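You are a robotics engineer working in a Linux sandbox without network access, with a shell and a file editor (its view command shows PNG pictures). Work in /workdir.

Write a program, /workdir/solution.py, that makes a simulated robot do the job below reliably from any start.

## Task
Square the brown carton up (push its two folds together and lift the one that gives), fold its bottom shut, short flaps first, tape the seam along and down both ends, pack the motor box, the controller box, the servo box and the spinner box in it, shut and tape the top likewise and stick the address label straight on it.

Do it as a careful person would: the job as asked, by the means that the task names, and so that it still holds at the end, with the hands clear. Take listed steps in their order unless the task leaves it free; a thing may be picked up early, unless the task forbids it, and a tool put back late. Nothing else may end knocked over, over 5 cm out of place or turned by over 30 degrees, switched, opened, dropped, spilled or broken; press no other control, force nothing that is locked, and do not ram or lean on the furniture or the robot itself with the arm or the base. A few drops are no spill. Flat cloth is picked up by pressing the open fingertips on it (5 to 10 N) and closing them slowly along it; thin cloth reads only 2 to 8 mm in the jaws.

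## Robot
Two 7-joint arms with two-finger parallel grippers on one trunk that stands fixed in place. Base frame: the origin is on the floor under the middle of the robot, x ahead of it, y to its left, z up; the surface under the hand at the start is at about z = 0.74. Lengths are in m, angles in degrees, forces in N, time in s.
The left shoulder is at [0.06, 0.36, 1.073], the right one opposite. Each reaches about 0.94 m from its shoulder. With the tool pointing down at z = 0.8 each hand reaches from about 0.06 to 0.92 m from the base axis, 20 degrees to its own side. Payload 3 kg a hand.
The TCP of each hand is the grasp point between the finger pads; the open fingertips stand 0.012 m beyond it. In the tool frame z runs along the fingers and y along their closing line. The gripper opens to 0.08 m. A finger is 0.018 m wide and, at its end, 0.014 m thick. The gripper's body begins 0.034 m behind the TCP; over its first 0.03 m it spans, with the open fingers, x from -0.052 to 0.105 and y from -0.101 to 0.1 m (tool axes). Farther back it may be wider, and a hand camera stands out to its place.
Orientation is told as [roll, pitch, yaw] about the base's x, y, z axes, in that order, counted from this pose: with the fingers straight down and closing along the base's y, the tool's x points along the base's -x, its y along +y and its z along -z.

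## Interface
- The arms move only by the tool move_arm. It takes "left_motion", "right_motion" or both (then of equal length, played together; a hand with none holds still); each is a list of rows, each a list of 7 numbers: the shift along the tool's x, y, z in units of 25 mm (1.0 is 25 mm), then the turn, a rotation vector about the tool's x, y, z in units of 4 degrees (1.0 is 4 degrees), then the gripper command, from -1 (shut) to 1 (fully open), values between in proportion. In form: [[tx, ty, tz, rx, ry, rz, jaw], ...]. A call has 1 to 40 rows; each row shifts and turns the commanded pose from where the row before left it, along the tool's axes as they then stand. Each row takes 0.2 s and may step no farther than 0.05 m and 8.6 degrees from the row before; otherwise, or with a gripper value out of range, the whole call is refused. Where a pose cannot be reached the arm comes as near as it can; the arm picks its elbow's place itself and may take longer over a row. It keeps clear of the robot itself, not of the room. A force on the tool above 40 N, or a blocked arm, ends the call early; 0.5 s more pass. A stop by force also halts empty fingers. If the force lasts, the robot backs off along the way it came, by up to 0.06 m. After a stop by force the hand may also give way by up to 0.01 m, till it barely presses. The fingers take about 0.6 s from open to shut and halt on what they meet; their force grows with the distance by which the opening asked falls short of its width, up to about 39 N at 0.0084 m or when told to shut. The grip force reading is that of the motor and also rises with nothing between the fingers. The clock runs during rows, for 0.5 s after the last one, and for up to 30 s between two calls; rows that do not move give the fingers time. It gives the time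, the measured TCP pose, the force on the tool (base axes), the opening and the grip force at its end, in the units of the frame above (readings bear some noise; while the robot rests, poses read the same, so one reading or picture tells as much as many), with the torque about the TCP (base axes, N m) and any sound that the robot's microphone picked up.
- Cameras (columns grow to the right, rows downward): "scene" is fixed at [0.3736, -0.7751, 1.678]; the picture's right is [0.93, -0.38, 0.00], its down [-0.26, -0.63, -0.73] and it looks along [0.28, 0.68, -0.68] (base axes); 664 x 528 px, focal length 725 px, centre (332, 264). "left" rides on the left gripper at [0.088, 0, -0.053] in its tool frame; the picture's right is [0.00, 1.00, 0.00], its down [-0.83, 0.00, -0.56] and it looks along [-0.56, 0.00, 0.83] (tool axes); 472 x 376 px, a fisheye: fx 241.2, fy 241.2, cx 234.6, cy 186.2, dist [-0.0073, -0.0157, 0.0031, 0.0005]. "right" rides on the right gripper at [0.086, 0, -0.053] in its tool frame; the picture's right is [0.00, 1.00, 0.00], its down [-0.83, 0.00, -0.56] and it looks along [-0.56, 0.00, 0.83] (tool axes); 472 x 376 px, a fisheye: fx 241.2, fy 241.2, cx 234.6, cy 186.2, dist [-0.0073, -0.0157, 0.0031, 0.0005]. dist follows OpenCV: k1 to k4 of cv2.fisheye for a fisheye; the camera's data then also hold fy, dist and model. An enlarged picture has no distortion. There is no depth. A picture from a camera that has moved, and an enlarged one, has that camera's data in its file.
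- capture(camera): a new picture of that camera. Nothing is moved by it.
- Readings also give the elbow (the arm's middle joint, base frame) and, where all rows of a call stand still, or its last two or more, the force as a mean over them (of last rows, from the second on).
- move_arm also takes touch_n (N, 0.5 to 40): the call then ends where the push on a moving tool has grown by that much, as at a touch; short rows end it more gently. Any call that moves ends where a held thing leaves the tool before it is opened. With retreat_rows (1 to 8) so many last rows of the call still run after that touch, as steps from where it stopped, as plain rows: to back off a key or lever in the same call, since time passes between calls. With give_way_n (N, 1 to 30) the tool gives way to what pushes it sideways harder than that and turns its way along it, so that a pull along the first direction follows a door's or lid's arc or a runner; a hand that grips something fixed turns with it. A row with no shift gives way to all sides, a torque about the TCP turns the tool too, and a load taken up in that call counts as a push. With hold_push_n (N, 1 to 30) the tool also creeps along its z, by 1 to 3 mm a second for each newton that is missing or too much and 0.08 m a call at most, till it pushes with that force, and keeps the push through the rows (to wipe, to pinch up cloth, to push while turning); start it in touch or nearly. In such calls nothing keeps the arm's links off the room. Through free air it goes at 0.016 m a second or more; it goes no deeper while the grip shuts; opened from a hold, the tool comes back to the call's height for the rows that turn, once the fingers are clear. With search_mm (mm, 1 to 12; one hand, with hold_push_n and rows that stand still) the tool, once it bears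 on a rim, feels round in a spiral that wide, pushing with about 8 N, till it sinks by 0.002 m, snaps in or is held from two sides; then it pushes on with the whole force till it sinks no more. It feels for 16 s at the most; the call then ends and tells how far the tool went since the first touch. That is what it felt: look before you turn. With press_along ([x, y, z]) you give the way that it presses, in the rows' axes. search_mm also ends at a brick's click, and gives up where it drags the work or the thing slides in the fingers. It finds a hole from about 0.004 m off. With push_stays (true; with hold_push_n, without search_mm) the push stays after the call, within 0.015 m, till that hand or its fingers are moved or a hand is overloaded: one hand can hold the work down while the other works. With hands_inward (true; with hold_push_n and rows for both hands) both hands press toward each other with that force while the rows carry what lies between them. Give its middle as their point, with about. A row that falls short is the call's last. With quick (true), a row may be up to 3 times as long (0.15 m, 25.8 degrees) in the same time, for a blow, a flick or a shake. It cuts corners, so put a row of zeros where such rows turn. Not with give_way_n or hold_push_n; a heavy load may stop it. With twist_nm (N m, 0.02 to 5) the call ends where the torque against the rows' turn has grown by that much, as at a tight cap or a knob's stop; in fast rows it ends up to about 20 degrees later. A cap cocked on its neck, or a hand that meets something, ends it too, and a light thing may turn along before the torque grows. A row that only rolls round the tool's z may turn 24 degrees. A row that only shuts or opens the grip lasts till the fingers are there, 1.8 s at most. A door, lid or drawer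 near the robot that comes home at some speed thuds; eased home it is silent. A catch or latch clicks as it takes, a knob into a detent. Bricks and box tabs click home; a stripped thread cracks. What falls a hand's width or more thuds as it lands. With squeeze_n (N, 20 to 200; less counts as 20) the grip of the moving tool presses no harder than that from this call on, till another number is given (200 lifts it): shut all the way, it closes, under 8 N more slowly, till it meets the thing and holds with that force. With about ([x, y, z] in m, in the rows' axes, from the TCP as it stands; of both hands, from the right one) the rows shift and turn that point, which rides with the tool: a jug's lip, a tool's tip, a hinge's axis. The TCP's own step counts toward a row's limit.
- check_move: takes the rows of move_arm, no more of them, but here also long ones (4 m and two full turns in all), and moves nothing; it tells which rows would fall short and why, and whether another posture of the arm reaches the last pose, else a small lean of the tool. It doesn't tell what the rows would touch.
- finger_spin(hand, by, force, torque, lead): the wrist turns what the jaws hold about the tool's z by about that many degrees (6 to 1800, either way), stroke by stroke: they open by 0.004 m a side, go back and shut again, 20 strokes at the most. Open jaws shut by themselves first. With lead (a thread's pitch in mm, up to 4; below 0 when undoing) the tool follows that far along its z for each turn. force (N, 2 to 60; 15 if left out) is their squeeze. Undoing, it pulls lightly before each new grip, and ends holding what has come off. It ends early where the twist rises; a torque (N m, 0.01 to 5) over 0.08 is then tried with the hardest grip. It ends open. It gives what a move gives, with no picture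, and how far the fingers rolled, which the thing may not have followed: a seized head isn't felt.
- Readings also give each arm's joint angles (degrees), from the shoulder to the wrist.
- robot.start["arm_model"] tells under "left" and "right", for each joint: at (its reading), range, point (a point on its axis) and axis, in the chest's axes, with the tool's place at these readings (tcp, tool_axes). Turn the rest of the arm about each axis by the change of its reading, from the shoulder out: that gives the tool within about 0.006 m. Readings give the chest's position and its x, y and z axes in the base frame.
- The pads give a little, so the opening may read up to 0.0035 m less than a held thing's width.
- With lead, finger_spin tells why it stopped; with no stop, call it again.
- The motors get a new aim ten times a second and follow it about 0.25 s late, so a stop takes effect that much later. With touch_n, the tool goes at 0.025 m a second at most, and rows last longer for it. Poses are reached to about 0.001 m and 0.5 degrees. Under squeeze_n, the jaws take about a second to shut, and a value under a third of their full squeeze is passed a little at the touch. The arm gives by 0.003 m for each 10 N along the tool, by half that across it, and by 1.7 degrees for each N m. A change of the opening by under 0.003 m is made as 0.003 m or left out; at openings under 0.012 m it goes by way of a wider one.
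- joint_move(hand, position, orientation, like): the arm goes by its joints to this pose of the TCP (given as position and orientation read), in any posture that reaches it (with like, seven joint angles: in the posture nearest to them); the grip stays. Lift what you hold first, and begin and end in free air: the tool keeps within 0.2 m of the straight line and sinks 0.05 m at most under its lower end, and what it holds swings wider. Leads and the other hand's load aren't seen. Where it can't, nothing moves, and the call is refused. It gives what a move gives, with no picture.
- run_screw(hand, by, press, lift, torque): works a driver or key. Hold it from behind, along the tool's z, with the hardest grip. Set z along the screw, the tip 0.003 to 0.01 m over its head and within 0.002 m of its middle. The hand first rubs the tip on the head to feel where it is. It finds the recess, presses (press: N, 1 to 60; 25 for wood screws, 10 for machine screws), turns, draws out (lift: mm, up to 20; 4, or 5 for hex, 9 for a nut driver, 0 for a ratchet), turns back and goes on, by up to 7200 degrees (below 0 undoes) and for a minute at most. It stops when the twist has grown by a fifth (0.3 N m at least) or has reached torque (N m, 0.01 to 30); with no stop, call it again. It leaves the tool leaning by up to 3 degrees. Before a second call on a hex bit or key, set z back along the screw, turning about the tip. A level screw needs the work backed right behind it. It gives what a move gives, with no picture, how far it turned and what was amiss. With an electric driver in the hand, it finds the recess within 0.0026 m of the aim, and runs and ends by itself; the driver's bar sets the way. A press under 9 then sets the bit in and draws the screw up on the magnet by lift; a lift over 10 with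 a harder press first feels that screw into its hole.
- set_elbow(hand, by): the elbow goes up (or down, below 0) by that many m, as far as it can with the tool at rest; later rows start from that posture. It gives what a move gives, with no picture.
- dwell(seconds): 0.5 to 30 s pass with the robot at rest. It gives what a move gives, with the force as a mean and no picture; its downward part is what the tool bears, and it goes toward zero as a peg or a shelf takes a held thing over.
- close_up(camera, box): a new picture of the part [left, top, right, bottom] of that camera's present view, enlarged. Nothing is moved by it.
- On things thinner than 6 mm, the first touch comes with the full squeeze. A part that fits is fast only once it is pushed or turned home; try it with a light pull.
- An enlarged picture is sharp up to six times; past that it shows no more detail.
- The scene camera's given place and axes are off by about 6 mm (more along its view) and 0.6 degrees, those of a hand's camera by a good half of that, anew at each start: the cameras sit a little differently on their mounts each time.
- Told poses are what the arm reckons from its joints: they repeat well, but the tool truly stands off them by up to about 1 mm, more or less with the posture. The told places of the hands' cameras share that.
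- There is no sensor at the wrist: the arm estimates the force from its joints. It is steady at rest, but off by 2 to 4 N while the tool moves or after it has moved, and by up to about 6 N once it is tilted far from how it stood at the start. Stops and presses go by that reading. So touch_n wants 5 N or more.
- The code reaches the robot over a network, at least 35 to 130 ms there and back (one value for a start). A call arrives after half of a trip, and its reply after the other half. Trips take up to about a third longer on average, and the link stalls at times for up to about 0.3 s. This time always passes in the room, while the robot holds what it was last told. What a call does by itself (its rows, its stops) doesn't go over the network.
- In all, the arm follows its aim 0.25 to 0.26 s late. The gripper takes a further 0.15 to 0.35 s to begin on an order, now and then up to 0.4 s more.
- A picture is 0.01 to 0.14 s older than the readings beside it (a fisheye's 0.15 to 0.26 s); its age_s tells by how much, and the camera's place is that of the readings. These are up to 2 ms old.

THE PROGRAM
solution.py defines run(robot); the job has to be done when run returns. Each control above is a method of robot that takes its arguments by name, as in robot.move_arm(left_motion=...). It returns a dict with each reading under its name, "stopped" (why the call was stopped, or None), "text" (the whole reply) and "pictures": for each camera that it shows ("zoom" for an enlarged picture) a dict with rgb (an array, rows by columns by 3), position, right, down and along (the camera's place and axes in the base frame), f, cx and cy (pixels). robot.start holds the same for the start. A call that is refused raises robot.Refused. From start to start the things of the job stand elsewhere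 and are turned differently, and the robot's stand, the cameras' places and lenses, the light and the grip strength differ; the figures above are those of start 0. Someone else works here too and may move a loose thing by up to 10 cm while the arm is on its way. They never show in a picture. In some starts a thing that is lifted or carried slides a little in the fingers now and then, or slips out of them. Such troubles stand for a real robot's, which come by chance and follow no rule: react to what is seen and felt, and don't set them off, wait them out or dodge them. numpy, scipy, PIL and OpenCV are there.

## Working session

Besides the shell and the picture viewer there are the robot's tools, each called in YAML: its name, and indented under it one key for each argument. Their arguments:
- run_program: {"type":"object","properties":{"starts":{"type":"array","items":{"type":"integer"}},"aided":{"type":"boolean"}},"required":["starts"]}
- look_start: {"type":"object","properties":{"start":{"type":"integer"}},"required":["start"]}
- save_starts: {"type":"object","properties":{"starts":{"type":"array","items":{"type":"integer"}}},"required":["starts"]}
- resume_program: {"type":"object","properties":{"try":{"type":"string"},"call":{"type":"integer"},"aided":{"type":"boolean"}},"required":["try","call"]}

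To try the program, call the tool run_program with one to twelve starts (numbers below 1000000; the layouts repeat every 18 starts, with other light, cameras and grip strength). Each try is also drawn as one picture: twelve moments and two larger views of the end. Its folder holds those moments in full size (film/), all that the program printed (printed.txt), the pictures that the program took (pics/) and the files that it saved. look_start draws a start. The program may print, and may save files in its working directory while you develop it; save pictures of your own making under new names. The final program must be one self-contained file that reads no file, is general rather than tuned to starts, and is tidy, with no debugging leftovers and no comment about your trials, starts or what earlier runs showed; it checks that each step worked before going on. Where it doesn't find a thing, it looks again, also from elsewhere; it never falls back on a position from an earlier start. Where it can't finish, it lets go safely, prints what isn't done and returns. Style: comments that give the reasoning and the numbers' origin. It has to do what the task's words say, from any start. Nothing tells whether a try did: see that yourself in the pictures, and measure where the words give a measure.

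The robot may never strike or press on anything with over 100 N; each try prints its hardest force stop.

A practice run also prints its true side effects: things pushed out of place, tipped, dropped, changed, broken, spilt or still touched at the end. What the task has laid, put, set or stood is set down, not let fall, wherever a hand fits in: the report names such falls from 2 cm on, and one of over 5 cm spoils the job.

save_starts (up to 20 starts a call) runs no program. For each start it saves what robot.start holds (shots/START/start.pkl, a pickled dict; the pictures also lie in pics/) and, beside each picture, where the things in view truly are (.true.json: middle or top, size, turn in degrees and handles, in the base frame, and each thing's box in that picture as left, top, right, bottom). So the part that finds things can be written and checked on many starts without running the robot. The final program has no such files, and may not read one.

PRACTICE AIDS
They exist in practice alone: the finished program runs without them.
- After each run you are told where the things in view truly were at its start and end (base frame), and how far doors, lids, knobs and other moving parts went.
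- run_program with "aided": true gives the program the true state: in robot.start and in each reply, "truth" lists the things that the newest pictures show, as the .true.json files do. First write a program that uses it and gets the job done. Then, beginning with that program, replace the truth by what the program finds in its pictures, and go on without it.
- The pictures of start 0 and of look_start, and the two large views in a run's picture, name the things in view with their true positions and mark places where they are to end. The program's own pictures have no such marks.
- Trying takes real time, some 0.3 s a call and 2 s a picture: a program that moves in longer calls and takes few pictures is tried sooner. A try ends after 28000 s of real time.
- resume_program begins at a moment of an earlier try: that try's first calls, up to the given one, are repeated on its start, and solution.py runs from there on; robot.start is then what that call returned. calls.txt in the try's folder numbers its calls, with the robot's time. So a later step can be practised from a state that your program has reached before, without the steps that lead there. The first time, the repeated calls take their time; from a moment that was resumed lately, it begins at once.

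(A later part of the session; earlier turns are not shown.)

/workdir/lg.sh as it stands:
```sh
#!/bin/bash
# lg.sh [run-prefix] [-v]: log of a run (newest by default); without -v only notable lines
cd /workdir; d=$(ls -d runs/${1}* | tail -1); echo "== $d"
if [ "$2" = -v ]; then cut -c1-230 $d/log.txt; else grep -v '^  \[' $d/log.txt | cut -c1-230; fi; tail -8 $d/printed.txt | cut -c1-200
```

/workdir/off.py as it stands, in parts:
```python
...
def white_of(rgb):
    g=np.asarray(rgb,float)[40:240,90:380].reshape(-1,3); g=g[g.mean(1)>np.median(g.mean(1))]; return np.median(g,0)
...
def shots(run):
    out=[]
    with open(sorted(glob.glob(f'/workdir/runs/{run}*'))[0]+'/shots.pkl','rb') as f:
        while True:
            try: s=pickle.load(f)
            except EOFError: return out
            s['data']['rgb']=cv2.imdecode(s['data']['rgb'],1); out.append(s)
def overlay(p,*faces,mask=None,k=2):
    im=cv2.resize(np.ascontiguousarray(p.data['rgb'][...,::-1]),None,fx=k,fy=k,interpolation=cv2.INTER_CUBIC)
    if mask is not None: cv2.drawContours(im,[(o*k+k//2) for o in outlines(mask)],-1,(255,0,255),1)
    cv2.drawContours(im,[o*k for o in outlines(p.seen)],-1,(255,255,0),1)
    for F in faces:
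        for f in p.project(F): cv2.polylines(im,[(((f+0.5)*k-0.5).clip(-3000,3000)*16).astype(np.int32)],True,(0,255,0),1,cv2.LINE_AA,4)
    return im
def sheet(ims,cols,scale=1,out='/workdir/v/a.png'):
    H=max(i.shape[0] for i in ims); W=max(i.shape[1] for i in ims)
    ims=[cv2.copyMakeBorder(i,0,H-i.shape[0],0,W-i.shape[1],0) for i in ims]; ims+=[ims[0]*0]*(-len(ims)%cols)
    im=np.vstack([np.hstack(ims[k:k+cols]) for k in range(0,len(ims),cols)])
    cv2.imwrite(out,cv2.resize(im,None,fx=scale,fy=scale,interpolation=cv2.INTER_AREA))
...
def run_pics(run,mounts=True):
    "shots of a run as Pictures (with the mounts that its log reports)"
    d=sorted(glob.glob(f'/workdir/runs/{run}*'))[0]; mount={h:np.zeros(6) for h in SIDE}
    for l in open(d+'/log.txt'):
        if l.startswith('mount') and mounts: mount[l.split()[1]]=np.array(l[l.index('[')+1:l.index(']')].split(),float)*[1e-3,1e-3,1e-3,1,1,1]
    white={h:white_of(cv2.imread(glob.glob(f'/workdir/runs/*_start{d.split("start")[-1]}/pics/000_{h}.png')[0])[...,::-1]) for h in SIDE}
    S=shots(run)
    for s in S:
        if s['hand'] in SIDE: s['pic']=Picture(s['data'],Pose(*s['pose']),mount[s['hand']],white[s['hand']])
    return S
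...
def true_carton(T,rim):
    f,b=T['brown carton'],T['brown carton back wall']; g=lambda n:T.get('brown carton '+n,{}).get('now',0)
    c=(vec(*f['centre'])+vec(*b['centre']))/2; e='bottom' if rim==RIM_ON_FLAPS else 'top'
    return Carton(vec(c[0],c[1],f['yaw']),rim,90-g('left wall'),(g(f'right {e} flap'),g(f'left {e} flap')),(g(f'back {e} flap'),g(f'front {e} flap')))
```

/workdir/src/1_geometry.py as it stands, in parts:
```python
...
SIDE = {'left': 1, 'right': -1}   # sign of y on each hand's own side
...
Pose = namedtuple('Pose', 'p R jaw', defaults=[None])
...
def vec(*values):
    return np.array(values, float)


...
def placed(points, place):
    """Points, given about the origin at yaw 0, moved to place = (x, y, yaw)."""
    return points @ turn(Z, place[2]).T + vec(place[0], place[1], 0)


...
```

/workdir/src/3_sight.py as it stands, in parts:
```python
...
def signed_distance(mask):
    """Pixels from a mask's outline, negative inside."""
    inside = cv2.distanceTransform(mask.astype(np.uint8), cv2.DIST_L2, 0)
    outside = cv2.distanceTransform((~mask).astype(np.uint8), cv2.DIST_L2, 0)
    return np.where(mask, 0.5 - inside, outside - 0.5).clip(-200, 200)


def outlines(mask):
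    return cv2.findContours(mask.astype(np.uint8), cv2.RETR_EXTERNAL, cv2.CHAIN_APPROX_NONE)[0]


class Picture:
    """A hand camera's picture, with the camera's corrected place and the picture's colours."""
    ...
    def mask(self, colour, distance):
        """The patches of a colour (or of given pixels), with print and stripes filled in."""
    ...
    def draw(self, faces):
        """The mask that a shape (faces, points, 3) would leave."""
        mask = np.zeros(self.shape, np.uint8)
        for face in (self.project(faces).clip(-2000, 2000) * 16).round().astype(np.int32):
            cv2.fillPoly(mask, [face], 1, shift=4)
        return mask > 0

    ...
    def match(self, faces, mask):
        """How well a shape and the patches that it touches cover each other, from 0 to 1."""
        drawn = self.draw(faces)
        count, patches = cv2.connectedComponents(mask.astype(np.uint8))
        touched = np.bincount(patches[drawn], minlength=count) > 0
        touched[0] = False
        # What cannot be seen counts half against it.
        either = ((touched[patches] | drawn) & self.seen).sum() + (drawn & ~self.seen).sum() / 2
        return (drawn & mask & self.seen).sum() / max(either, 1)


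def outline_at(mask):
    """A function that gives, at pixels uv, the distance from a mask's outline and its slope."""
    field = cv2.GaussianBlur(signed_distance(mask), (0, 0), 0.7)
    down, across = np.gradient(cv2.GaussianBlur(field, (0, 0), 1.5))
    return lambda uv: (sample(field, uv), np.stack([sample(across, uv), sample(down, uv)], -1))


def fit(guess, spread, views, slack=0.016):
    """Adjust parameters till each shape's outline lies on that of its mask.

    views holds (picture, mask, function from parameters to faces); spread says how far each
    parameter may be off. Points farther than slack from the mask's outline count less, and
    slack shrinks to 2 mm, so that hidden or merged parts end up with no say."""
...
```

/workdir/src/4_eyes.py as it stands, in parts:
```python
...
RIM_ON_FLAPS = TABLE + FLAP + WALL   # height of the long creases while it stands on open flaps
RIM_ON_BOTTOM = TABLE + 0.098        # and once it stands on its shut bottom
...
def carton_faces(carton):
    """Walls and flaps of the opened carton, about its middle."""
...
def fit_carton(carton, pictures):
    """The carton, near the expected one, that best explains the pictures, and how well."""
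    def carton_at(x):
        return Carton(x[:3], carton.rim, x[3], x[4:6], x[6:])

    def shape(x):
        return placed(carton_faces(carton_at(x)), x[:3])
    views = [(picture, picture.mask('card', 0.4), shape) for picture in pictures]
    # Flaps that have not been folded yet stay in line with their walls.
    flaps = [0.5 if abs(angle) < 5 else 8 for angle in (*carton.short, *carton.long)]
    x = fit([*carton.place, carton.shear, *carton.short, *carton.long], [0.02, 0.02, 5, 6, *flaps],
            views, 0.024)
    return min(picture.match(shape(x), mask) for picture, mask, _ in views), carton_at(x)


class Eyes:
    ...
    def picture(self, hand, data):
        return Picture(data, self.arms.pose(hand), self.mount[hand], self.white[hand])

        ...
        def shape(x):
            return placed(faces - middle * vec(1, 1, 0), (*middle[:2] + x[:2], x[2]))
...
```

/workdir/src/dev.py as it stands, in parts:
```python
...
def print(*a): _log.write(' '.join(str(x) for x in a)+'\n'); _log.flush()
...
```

```bash
cd /workdir; ls runs | tail -8; ./lg.sh 056 -v | cut -c1-170 | head -130
```

```text
052_start1
052_start14
052_start5
052_start6
053_start15
054_start15
055_start15
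056_start15
== runs/056_start15
== 6 tape the bottom (after call 190, t=286.1, real 0)
  [191]j R 665,-429,998 F0,0,-0 w70 q-6,21,-0,99,-2,72,-5  | kb=41 fb=41 lb=100 lw=87 rb=99 C=570,-90,864,y-12,t90
  [192]d  | 
spot gun 0.93 [ 0.665 -0.385 35.601] err -0.3,2.1,0.6
  [194]j R 616,-450,872 F1,-1,0 w70 q-11,20,2,125,-1,36,-44  | 
  [195]m R 615,-453,871 F1,0,-1 w60  | 
  [196]d  | 
  [198]m R 615,-452,806 F0,-0,0 w60  | ft=1
  [199]m R 616,-452,770 F1,0,-0 w60  | 
  [200]m R 616,-452,770 F-0,-0,2 w22  | 
  [201]d  | 
  [203]m R 616,-452,990 F0,-1,-4 w22  | 
  [204]d  | 
  [206]j L 511,77,1088 F-0,1,3 w70 q18,-13,14,137,-0,35,1  | 
  [207]j L 515,-1,1050 F-0,-0,0 w70 q15,-2,24,131,-22,30,45  | 
  [208]j R 687,-278,982 F-0,-2,-5 w22 q-18,19,22,110,23,50,-9  | 
  [209]j R 728,-123,1049 F-1,-1,-6 w22 q-25,30,42,100,47,47,27  | 
  [210]j R 763,-54,1201 F-1,-0,-3 w22 q-33,42,63,89,70,45,64  | 
  [211]m L 515,-1,1050 F1,-1,0 w80 R 762,-54,1201 F-1,-0,-4 w22  | 
  [212]d  | 
  [214]m L 515,-1,990 F-0,-1,1 w80  | 
  [215]m L 515,-1,944 F-0,-1,10 w44  | kb=75 kt=1 fb=74 C=571,-90,864,y-12,t90
  [216]d  | 
  [217]m L 515,-1,930 F-0,-1,11 w44  | kb=89 fb=89
  [218]m R 757,-53,1055 F0,-1,-2 w22  | kb=90 fb=90
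[219]m R 727,-48,1056 F7,-2,-4 w22  heard: rip | C=570,-90,864,y-12,t90
[220]m R 726,-48,1093 F6,-3,-6 w22  heard: rip | C=569,-90,864,y-12,t90
[221]m R 755,-52,1106 F-1,-1,-4 w22  heard: rip | C=570,-90,864,y-12,t90
  [222]m R 755,-52,1103 F1,-1,6 w22  | 
[223]m R 714,-44,1102 F1,-0,3 w22  heard: rip | fb=91
  [224]m L 602,48,945 F0,0,2 w80  | 
  [225]m L 601,48,929 F0,-2,9 w80  | 
[226]m R 550,-10,1102 F1,1,1 w22  heard: rip, rip, rip | 
  [227]m R 288,43,979 F-1,-1,-2 w22  | fb=90
  [228]m R 293,42,979 F-4,1,-2 w22  | C=571,-90,864,y-11,t90
[229]m R 298,42,949 F-3,1,-2 w22  heard: rip | kt=0 C=578,-89,864,y-9,t90
  [230]d  | 
  [232]m R 294,42,948 F-0,-0,-3 w22  | 
  [233]m R 381,24,1016 F-6,1,-2 w22  | C=579,-89,864,y-9,t90
  [234]m R 348,30,1012 F1,-2,-3 w22  | 
[235]m R 303,39,1152 F-2,-1,-4 w22  heard: snap | 
  [236]m L 617,127,1030 F2,-2,1 w80  | kt=1 C=578,-87,864,y-9,t90
  [237]j R 554,-73,1085 F0,-0,-4 w22 q-94,13,120,139,137,36,-40  | 
  [238]j R 597,-152,1027 F0,0,-3 w22 q-67,12,82,134,91,38,-40  | 
  [239]j R 613,-276,946 F0,-1,-6 w22 q-40,14,43,129,45,39,-42  | 
  [240]j R 615,-451,921 F2,2,-5 w22 q-10,14,1,124,-1,41,-44  | 
  [241]m R 615,-452,921 F2,-0,-5 w22  | 
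  [242]d  | 
  [244]m R 615,-450,792 F0,-1,-4 w22  | 
  [245]m R 615,-451,771 F1,-1,-3 w22  | 
  [246]m R 615,-451,771 F0,-1,-1 w60  | 
  [247]m R 615,-451,891 F1,-1,-1 w60  | 
  [248]j L 573,118,1063 F1,-3,0 w80 q-15,2,31,122,47,58,22  | 
  [249]j L 528,120,1094 F1,-2,-1 w80 q-7,-12,27,132,41,52,-16  | 
  [250]j L 486,130,1124 F1,-2,-1 w80 q-1,-26,24,142,35,44,-53  | 
  [251]d  | 
  [253]j R 486,-162,1124 F2,-2,-2 w60 q21,-26,1,144,22,41,-47  | 
  [254]d  | 
carton 0.88 [ 0.593 -0.01  -9.924] sh2 [98. 98.] [85. 82.] err -0.2,1.7,-0.9 true lw87 [99, 100, 90, 90, 0, 0, 1, 1]
== 7 turn it over (after call 255, t=394.0, real 82)
  [256]j R 522,-154,1066 F0,-1,-1 w60 q17,-12,0,139,47,46,-84  | 
  [257]j R 568,-152,1010 F-0,-1,-0 w60 q17,2,-5,134,73,50,-121  | 
  [258]j L 550,121,1081 F-1,-2,2 w80 q0,-5,17,127,46,55,-87  | 
  [259]j L 618,131,1011 F1,-1,3 w80 q1,16,10,114,56,66,-122  | 
  [260]m L 619,132,1011 F-0,-2,2 w70 R 569,-152,1012 F-1,-2,-1 w70  | 
  [261]m L 612,94,852 F2,-2,2 w70 R 575,-115,851 F0,-0,0 w70  | 
  [262]m L 611,82,851 F0,5,2 w70 R 578,-101,852 F-3,-7,0 w70  | C=579,-85,864,y-10,t90
  [263]m L 608,81,920 F4,6,1 w70 R 576,-99,920 F-1,-8,-1 w70  | C=594,-88,917,y170,t90
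  [264]m L 610,82,926 F2,6,2 w70 R 578,-101,926 F-1,-8,-0 w70  | C=579,-86,899,y170,t90
  [265]m L 611,82,821 F2,6,3 w70 R 578,-101,821 F-2,-8,0 w70  | C=584,-86,804,y170,t90
  [266]m L 612,91,821 F2,-3,2 w70 R 576,-111,822 F1,0,-0 w70  | lb=99 C=579,-86,790,y170,t90
  [267]m L 617,122,851 F0,-3,1 w70 R 571,-143,852 F-0,-0,-2 w70  | 
  [268]j L 666,205,961 F-0,-3,0 w70 q-1,20,7,113,53,52,11  | 
  [269]j L 692,289,1098 F0,-2,0 w70 q-2,5,5,116,38,42,-16  | 
  [270]j L 490,136,1087 F0,-2,2 w70 q19,-21,6,146,26,35,-49  | 
  [271]d  | 
  [273]j R 529,-143,968 F1,-1,-2 w70 q6,1,11,138,60,44,-11  | 
  [274]j R 490,-156,1087 F1,-1,-1 w70 q14,-23,9,146,29,37,-53  | 
  [275]d  | 
carton 0.87 [ 0.589 -0.01  -9.932] sh-2 [-0. -0.] [-0.  0.] err -1.0,-0.6,0.1 true lw87 [99, 99, 90, 90, 0, 0, 1, 1]
== 8 spread the top flaps (after call 276, t=437.6, real 105)
  [277]j R 521,-119,1063 F0,-2,0 w70 q16,-12,7,139,43,37,-12  | 
  [278]j R 551,-85,1028 F-0,-3,-0 w70 q16,-1,8,133,57,37,28  | 
  [279]j R 581,-54,982 F-1,-1,-1 w70 q25,10,0,126,70,37,69  | 
  [280]j L 527,103,1058 F0,-2,1 w70 q16,-8,8,135,37,42,-11  | 
  [281]j L 562,68,1023 F-1,-0,3 w70 q16,5,8,124,46,48,27  | 
  [282]j L 596,33,983 F1,-2,1 w70 q16,18,7,114,56,54,65  | 
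  [283]m L 596,34,982 F1,-4,2 w80 R 581,-54,983 F0,-1,-1 w80  | 
  [284]m L 596,34,907 F1,-2,4 w80 R 581,-54,908 F0,-0,0 w80  | 
  [285]m L 612,120,858 F0,-4,7 w80 R 566,-139,858 F-0,2,6 w80  | kt=-87 ft=-87 lb=97 rb=98
  [286]m L 614,136,1034 F0,-2,2 w80 R 563,-156,1033 F-0,-0,-2 w80  | kt=-43 ft=-43
  [287]j L 568,134,1050 F0,-3,1 w80 q13,0,3,125,42,54,27  | 
  [288]j L 526,136,1068 F-1,-1,2 w80 q20,-11,0,136,32,44,-9  | 
  [289]j L 486,136,1088 F1,-3,-0 w80 q25,-22,0,146,23,34,-46  | 
  [290]d  | 
  [292]j R 533,-156,1049 F0,-1,-2 w80 q18,-9,-1,138,49,44,30  | 
  [293]j R 508,-157,1067 F1,-1,-0 w80 q21,-16,-1,143,36,39,-10  | 
  [294]j R 486,-157,1088 F2,1,-2 w80 q25,-23,-2,147,22,36,-48  | 
  [295]d  | 
carton 0.71 [  0.59   -0.007 -10.196] sh-2 [-0. -0.] [-39. -42.] err 0.8,2.3,-0.2 true lw87 [98, 97, 90, 90, 0, 0, -43, -43]
  [297]j R 528,-180,1078 F-1,1,0 w80 q18,-7,-2,126,16,64,-21  | 
  [298]j R 554,-240,1074 F0,0,0 w80 q14,9,-5,104,11,92,5  | 
  [299]d  | 
  [301]j R 612,-227,1115 F0,-1,-0 w80 q17,-2,-4,116,3,60,11  | 
  [302]d  | 
  [304]j L 612,298,1116 F-1,-2,1 w80 q7,-4,-2,118,4,60,4  | 
  [305]d  | 
  [307]j L 557,202,1104 F-0,-2,0 w80 q14,-13,1,132,14,48,-22  | 
  [308]j L 487,141,1087 F1,-1,2 w80 q24,-22,2,147,23,34,-47  | 
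  [309]d  | 
  [311]j R 551,-175,1106 F2,-1,-0 w80 q21,-12,-3,131,13,47,-18  | 
  [312]j R 487,-151,1087 F2,-2,-1 w80 q24,-23,-0,147,23,35,-47  | 
  [313]d  | 
carton 0.71 [ 0.59  -0.009 -9.525] sh-2 [-0. -0.] [-37. -41.] err 0.2,0.1,0.5 true lw87 [98, 97, 90, 90, 0, 0, -43, -43]
  [315]j R 554,-190,1082 F-1,-2,-1 w80 q17,-4,-2,121,15,65,-22  | 
  [316]j R 593,-280,1074 F-1,1,-2 w80 q5,15,0,96,9,95,2  | 
  [317]d  | 
  [319]j R 652,-267,1116 F1,0,-1 w80 q7,4,1,109,4,62,6  | 
  [320]d  | 
  [322]j L 651,337,1116 F-0,-2,-0 w80 q6,3,-4,110,5,62,-1  | 
  [323]d  | 
  [325]j L 488,140,1087 F-0,-0,-1 w80 q26,-22,-1,146,22,34,-46  | 
  [326]d  | 
  [328]j R 575,-190,1109 F2,-2,-1 w80 q12,-9,4,128,14,48,-21  | 
  [329]j R 489,-152,1087 F1,-1,-0 w80 q25,-22,-1,147,23,35,-48  | 
  [330]d  | 
carton 0.71 [ 0.59  -0.009 -9.424] sh-2 [-0. -0.] [-36. -41.] err 0.2,0.4,0.6 true lw87 [98, 97, 90, 90, 0, 0, -43, -43]
  [332]j R 507,-162,1074 F1,-0,-1 w80 q19,-10,0,130,18,62,-19  | 
  [333]j R 514,-200,1074 F-1,0,-2 w80 q15,4,-1,112,12,90,10  | 
```

```bash
cd /workdir; cat > t11.py <<'E'
from off import *
S=shots('056')
for s in S: print(s['n'],s['tag'],s['hand'],s['data']['rgb'].shape,s['data'].get('model'))
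E
python3 t11.py; cat t10.py; cat lay.py | head -40
```

```text
193 tape the bottom right (472, 472, 3) None
197 tape the bottom right (376, 472, 3) fisheye
202 tape the bottom right (376, 472, 3) fisheye
205 tape the bottom right (376, 472, 3) fisheye
213 tape the bottom right (376, 472, 3) fisheye
231 tape the bottom right (376, 472, 3) fisheye
243 tape the bottom right (376, 472, 3) fisheye
252 tape the bottom left (472, 472, 3) None
255 tape the bottom right (472, 472, 3) None
272 turn it over left (472, 472, 3) None
276 turn it over right (472, 472, 3) None
291 spread the top flaps left (472, 472, 3) None
296 spread the top flaps right (472, 472, 3) None
300 spread the top flaps right (376, 472, 3) fisheye
303 spread the top flaps right (376, 472, 3) fisheye
306 spread the top flaps left (376, 472, 3) fisheye
310 spread the top flaps left (472, 472, 3) None
314 spread the top flaps right (472, 472, 3) None
318 spread the top flaps right (376, 472, 3) fisheye
321 spread the top flaps right (376, 472, 3) fisheye
324 spread the top flaps left (376, 472, 3) fisheye
327 spread the top flaps left (472, 472, 3) None
331 spread the top flaps right (472, 472, 3) None
335 spread the top flaps right (376, 472, 3) fisheye
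338 spread the top flaps right (376, 472, 3) fisheye
342 spread the top flaps left (376, 472, 3) fisheye
from off import *
import sys
def evalrun(run,verbose=True):
    S=[s for s in run_pics(run) if 'pic' in s]; out=[]
    for a,b in zip(S,S[1:]):
        if a['hand']=='left' and b['hand']=='right' and a['pic'].lens is None and b['pic'].lens is None and b['n']-a['n']<9 and a['tag']!='look round':
            T={**a['truth'],**b['truth']}
            if 'brown carton back wall' not in T or 'brown carton' not in T: continue
            z=T['brown carton']['centre'][2]; rim=None if z<0.76 else RIM_ON_FLAPS if z>0.83 else RIM_ON_BOTTOM
            c=true_carton(T,rim); g=c._replace(place=c.place+vec(0.006,-0.005,2),shear=0)
            m,f=fit_carton(g,[a['pic'],b['pic']]); out.append((a,b,c,f))
            print(a['n'],f'{m:.2f} err',((f.place-c.place)*[1e3,1e3,1]).round(1),f'shear {f.shear:.1f}/{c.shear:.1f}',(vec(*f.short,*f.long)).round(),vec(*c.short,*c.long).round())
    return out
if __name__=='__main__':
    for r in sys.argv[1:]: evalrun(r)
import json,glob,numpy as np,cv2
def layout(i):
    d={}
    for f in glob.glob(f'shots/{i}/pics/*.true.json'):
        for t in json.load(open(f))['things']: d[t['name']]=t
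    return d
if __name__=='__main__':
    S=330; ims=[]
    for i in range(18):
        d=layout(i); im=np.full((S,int(S*1.25),3),255,np.uint8)
        px=lambda P:np.c_[(0.6-np.atleast_2d(P)[:,1])*S,(1.15-np.atleast_2d(P)[:,0])*S].round().astype(np.int32)
        def rect(c,yaw,a,b,col,w=1):
            u=np.array([np.cos(np.radians(yaw)),np.sin(np.radians(yaw))]); v=np.array([-u[1],u[0]])
            cv2.polylines(im,[px(np.array([np.array(c[:2])+s*u+t*v for s,t in((a[0],b[0]),(a[1],b[0]),(a[1],b[1]),(a[0],b[1]))]))],True,col,w)
        rect((0.59,-0.05),0,(-.114,.114),(-.079,.079),(200,200,200)); rect((0.44,-0.075),-90,(-.11,.26),(-.123,.123),(220,220,220))
        for n,t in d.items():
            if n=='brown carton': rect(t['centre'],t['yaw'],(-.11,.26),(-.123,.123),(30,90,150),2); rect(t['centre'],t['yaw'],(.04,.04),(0,.123),(30,90,150))
            elif n=='red tape gun':
                rect(t['centre'],t['yaw'],(-.151,-.024),(-.027,-.005),(0,0,255)); rect(t['centre'],t['yaw'],(.129,.153),(-.063,-.039),(0,0,0))
                u=np.array([np.cos(np.radians(t['yaw'])),np.sin(np.radians(t['yaw']))]); cv2.circle(im,tuple(px(np.array(t['centre'][:2])+.035*u+.007*np.array([-u[1],u[0]]))[0]),int(.054*S),(0,140,255),1)
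            elif 'carton' not in n and 'size' in t and 'centre' in t:
                col={'mot':(0,150,0),'con':(0,200,220),'ser':(255,0,0),'spi':(0,0,255)}.get(n[:3],(90,90,90)); s=t['size']; rect(t['centre'],t['yaw'],(-s[0]/2,s[0]/2),(-s[1]/2,s[1]/2),col)
        cv2.putText(im,str(i),(5,20),0,0.6,(0,0,0)); cv2.rectangle(im,(0,0),im.shape[1::-1],(0,0,0)); ims.append(im)
        print(i,*[f"{n.split()[-1]}({d[n]['centre'][0]:.2f},{d[n]['centre'][1]:.2f},{d[n]['yaw']:.0f})" for n in('brown carton','red tape gun','address label','leaflet') if n in d],[n for n in d if 'carton' not in n and 'box' not in n and n not in('red tape gun','address label','leaflet','label feeder')])
    cv2.imwrite('v/a.png',np.vstack([np.hstack(ims[k:k+5]+[ims[0]*0]*(5-len(ims[k:k+5]))) for k in range(0,18,5)]))
```

```bash
cd /workdir; cat > t11.py <<'E'
from off import *
import off
S=shots('056')
mount={'left':vec(-1.86e-3,-.76e-3,-.8e-3,.058,.030,.016),'right':vec(-1.68e-3,1.46e-3,-2.63e-3,-.077,-.21,-.022)}
white={h:white_of(cv2.imread(glob.glob(f'/workdir/runs/*_start15/pics/000_{h}.png')[0])[...,::-1]) for h in SIDE}
P={s['n']:(Picture(s['data'],Pose(*s['pose']),mount[s['hand']],white[s['hand']]),s['truth']) for s in S}
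if __name__=='__main__':
    ims=[]
    for a,b,rim in((252,255,RIM_ON_FLAPS),(272,276,RIM_ON_BOTTOM),(291,296,RIM_ON_BOTTOM)):
        c=true_carton({**P[a][1],**P[b][1]},rim)
        for n in(a,b): ims.append(overlay(P[n][0],placed(carton_faces(c),c.place),mask=P[n][0].mask('card',0.4),k=1))
    sheet([ims[i] for i in (0,2,4,1,3,5)],3)
E
python3 t11.py
```

```text
(no output)
```

View /workdir/v/a.png

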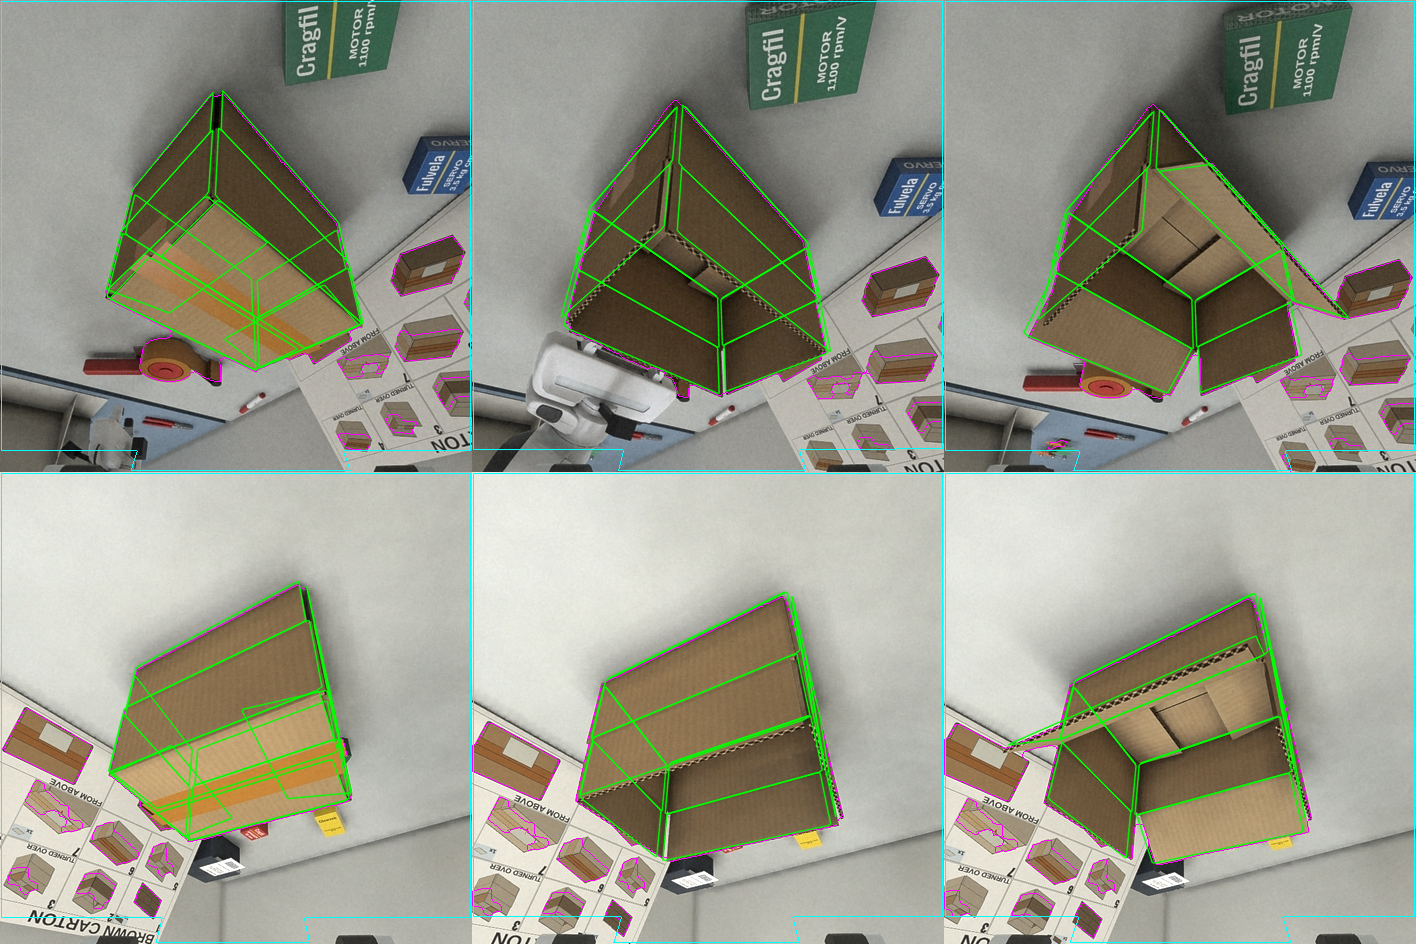

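```bash
cd /workdir; cat > t12.py <<'E'
from t11 import *
ims=[overlay(P[n][0],k=1) for n in (197,202,205,213,231,243)]
z=[]
for n,box in((252,(80,130,280,330)),(272,(70,130,270,330)),(255,(90,200,290,400))):
    im=P[n][0].data['rgb'][box[1]:box[3],box[0]:box[2],::-1].astype(float); z.append(cv2.resize((im*1.5).clip(0,255).astype(np.uint8),(376,376),interpolation=cv2.INTER_CUBIC))
sheet(ims+z,3)
E
python3 t12.py
```

```text
(no output)
```

View /workdir/v/a.png

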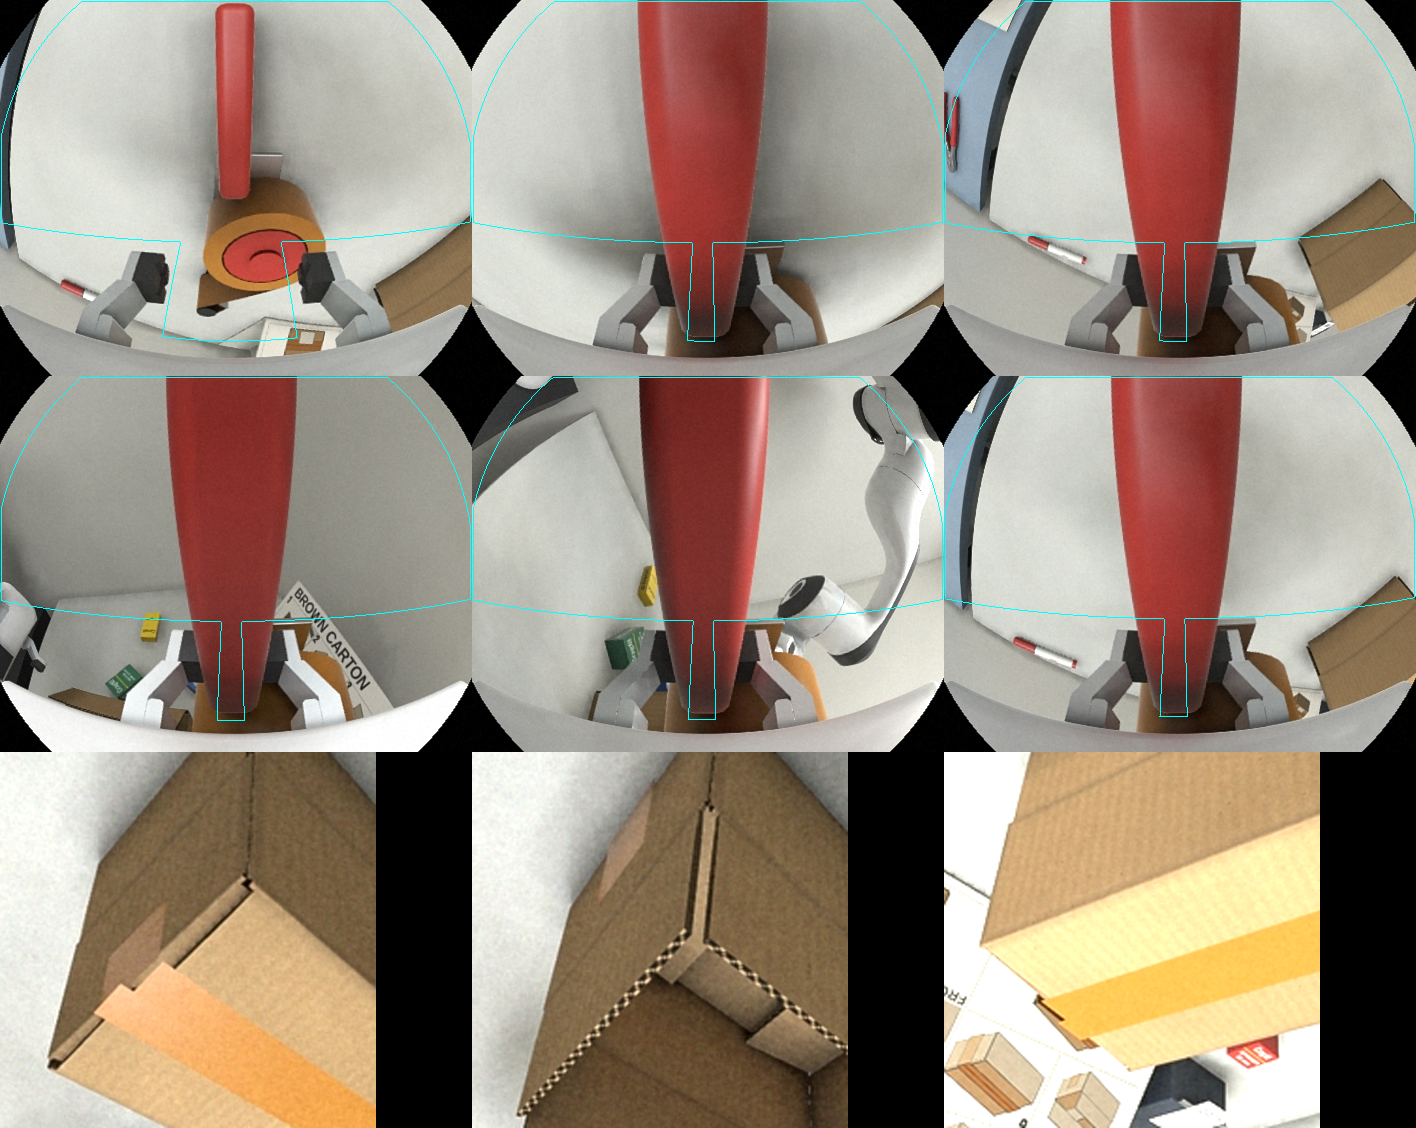

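```bash
cd /workdir; python3 - <<'E'
import re
p='src/3_sight.py'; s=open(p).read()
s=s.replace('''        return (drawn & mask & self.seen).sum() / max(either, 1)
''','''        return (drawn & mask & self.seen).sum() / max(either, 1)

    def agreement(self, faces, mask):
        """The share of a shape's outline that lies within 3 mm of the mask's, from 0 to 1.

        Unlike match, it suffers little when something of the same colour shows behind."""
        distance = np.linalg.norm(faces.mean((0, 1)) - self.position)
        found = outlines(self.mask(self.draw(faces), distance))
        if not found:
            return 0.0
        u, v = np.vstack(found)[:, 0].T
        seen = cv2.erode(self.seen.astype(np.uint8), np.ones((5, 5)))[v, u] > 0
        near = np.abs(signed_distance(mask)[v, u]) < 1 + 0.003 * self.f / distance
        return (near & seen).sum() / (seen.sum() + (~seen).sum() / 2)
''')
open(p,'w').write(s)
p='src/4_eyes.py'; s=open(p).read()
s=s.replace("return min(picture.match(shape(x), mask) for picture, mask, _ in views), carton_at(x)","return np.mean([picture.agreement(shape(x), mask) for picture, mask, _ in views]), carton_at(x)")
open(p,'w').write(s)
p='off.py'; s=open(p).read()
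s=s.replace('''    for l in open(d+'/log.txt'):
        if l.startswith('mount')''','''    lines=list(open(d+'/log.txt'))
    if not any(l.startswith('mount') for l in lines):
        for f in sorted(glob.glob(f'/workdir/runs/*_start{d.split("start")[-1]}/log.txt')):
            if f<d: lines+=[l for l in open(f) if l.startswith('mount')]
    for l in lines:
        if l.startswith('mount')''')
open(p,'w').write(s)
E
cat > t10.py <<'E'
from off import *
import sys
def evalrun(run,verbose=True):
    S=[s for s in run_pics(run) if 'pic' in s]; out=[]
    for a,b in zip(S,S[1:]):
        if a['hand']=='left' and b['hand']=='right' and a['pic'].lens is None and b['pic'].lens is None and b['n']-a['n']<9 and a['tag']!='look round':
            T={**a['truth'],**b['truth']}
            if 'brown carton back wall' not in T or 'brown carton' not in T: continue
            z=T['brown carton']['centre'][2]; rim=None if z<0.76 else RIM_ON_FLAPS if z>0.83 else RIM_ON_BOTTOM
            c=true_carton(T,rim); g=c._replace(place=c.place+vec(0.006,-0.005,2),shear=0); pics=[a['pic'],b['pic']]
            t=time.time(); m,f=fit_carton(g,pics); t=time.time()-t; out.append((a,b,c,f))
            alt=[g._replace(short=(0,0) if c.short[0]>50 else (98,98)),g._replace(long=(0,0) if abs(c.long[0])>20 else (40,40)),g._replace(place=g.place+vec(0.05,0,0)),g._replace(place=g.place+vec(0.03,.09,10)),g._replace(rim=RIM_ON_FLAPS if rim is None else None)]
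            print(a['n'],f'{m:.2f} {t:.1f}s err',((f.place-c.place)*[1e3,1e3,1]).round(1),f'shear {f.shear:.1f}/{c.shear:.1f}',(vec(*f.short,*f.long)).round(),vec(*c.short,*c.long).round(),'alt',' '.join(f'{r[0]:.2f}/{np.linalg.norm(r[1].place[:2]-c.place[:2])*1e3:.0f}' for r in (fit_carton(x,pics) for x in alt)))
    return out
if __name__=='__main__':
    for r in sys.argv[1:]: evalrun(r)
E
python3 t10.py 053 054 056
```

```text
108 0.85 0.3s err [-0.4 -0.1 -0.1] shear 9.2/10.3 [ 0. -0.  0.  0.] [-0.  0.  0.  0.] alt 0.75/1 0.66/0 0.35/41 0.05/70 0.18/20
132 0.94 0.3s err [ 0.1 -0.6  0.2] shear 0.0/0.1 [ 0.  0. -0.  0.] [0. 0. 0. 0.] alt 0.74/1 0.72/1 0.94/1 0.14/87 0.15/13
152 0.86 0.3s err [ 1.2 -0.5 -0.2] shear 0.3/1.4 [ 99. 101.   0.   0.] [ 99. 101.   0.   0.] alt 0.73/1 0.62/1 0.85/1 0.13/82 0.15/14
168 0.89 0.2s err [-0.   0.   0.4] shear 2.9/2.6 [ 99. 101.  -0.   0.] [ 99. 100.  -0.   0.] alt 0.78/0 0.65/1 0.89/0 0.11/84 0.19/15
183 0.87 0.2s err [-0.6 -0.7  0.3] shear 2.8/2.6 [ 99. 100.   0.   0.] [ 99. 100.  -0.   0.] alt 0.77/1 0.65/1 0.87/1 0.11/83 0.20/21
198 0.88 0.2s err [-1.3 -0.5 -0. ] shear 2.7/2.6 [ 99. 100.  -0.   0.] [ 99. 100.  -0.   0.] alt 0.77/2 0.65/2 0.88/1 0.11/83 0.22/22
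213 0.88 0.2s err [-0.6 -0.9  0.1] shear 2.7/2.6 [ 99. 100.  -0.   0.] [ 99. 100.  -0.   0.] alt 0.77/1 0.65/1 0.88/1 0.12/85 0.20/23
168 0.88 0.3s err [-0.8 -0.4  0.2] shear 2.8/2.6 [ 99. 101.  -0.   0.] [ 99. 100.  -0.   0.] alt 0.78/1 0.65/1 0.88/1 0.10/83 0.19/19
185 0.84 0.2s err [-0.8 -0.6  0.5] shear 2.7/2.6 [ 99. 101.  39.  40.] [ 99. 100.  41.  41.] alt 0.66/1 0.60/1 0.40/21 0.11/84 0.29/5
252 0.80 0.3s err [ 0.1  1.9 -0.7] shear 2.4/2.6 [ 99. 100.  85.  84.] [ 99. 100.  90.  90.] alt 0.64/2 0.56/1 0.82/1 0.14/74 0.51/27
272 0.91 0.2s err [-0.9 -0.5  0.1] shear -2.2/2.6 [-0. -0.  1.  1.] [-0.  0.  1.  1.] alt 0.73/1 0.72/1 0.92/1 0.12/86 0.40/12
291 0.82 0.3s err [ 0.8  2.3 -0.2] shear -2.3/2.6 [  0.   0. -42. -39.] [ -0.   0. -43. -43.] alt 0.73/2 0.64/2 0.82/2 0.21/78 0.27/5
310 0.85 0.3s err [0.3 0.1 0.6] shear -1.7/90.0 [ -0.   0. -41. -36.] [ -0.   0. -43. -43.] alt 0.73/1 0.66/0 0.82/2 0.20/81 0.27/3
327 0.84 0.2s err [0.3 0.5 0.7] shear -1.7/90.0 [  0.   0. -42. -36.] [ -0.   0. -43. -43.] alt 0.73/1 0.67/1 0.63/9 0.20/80 0.27/6
```

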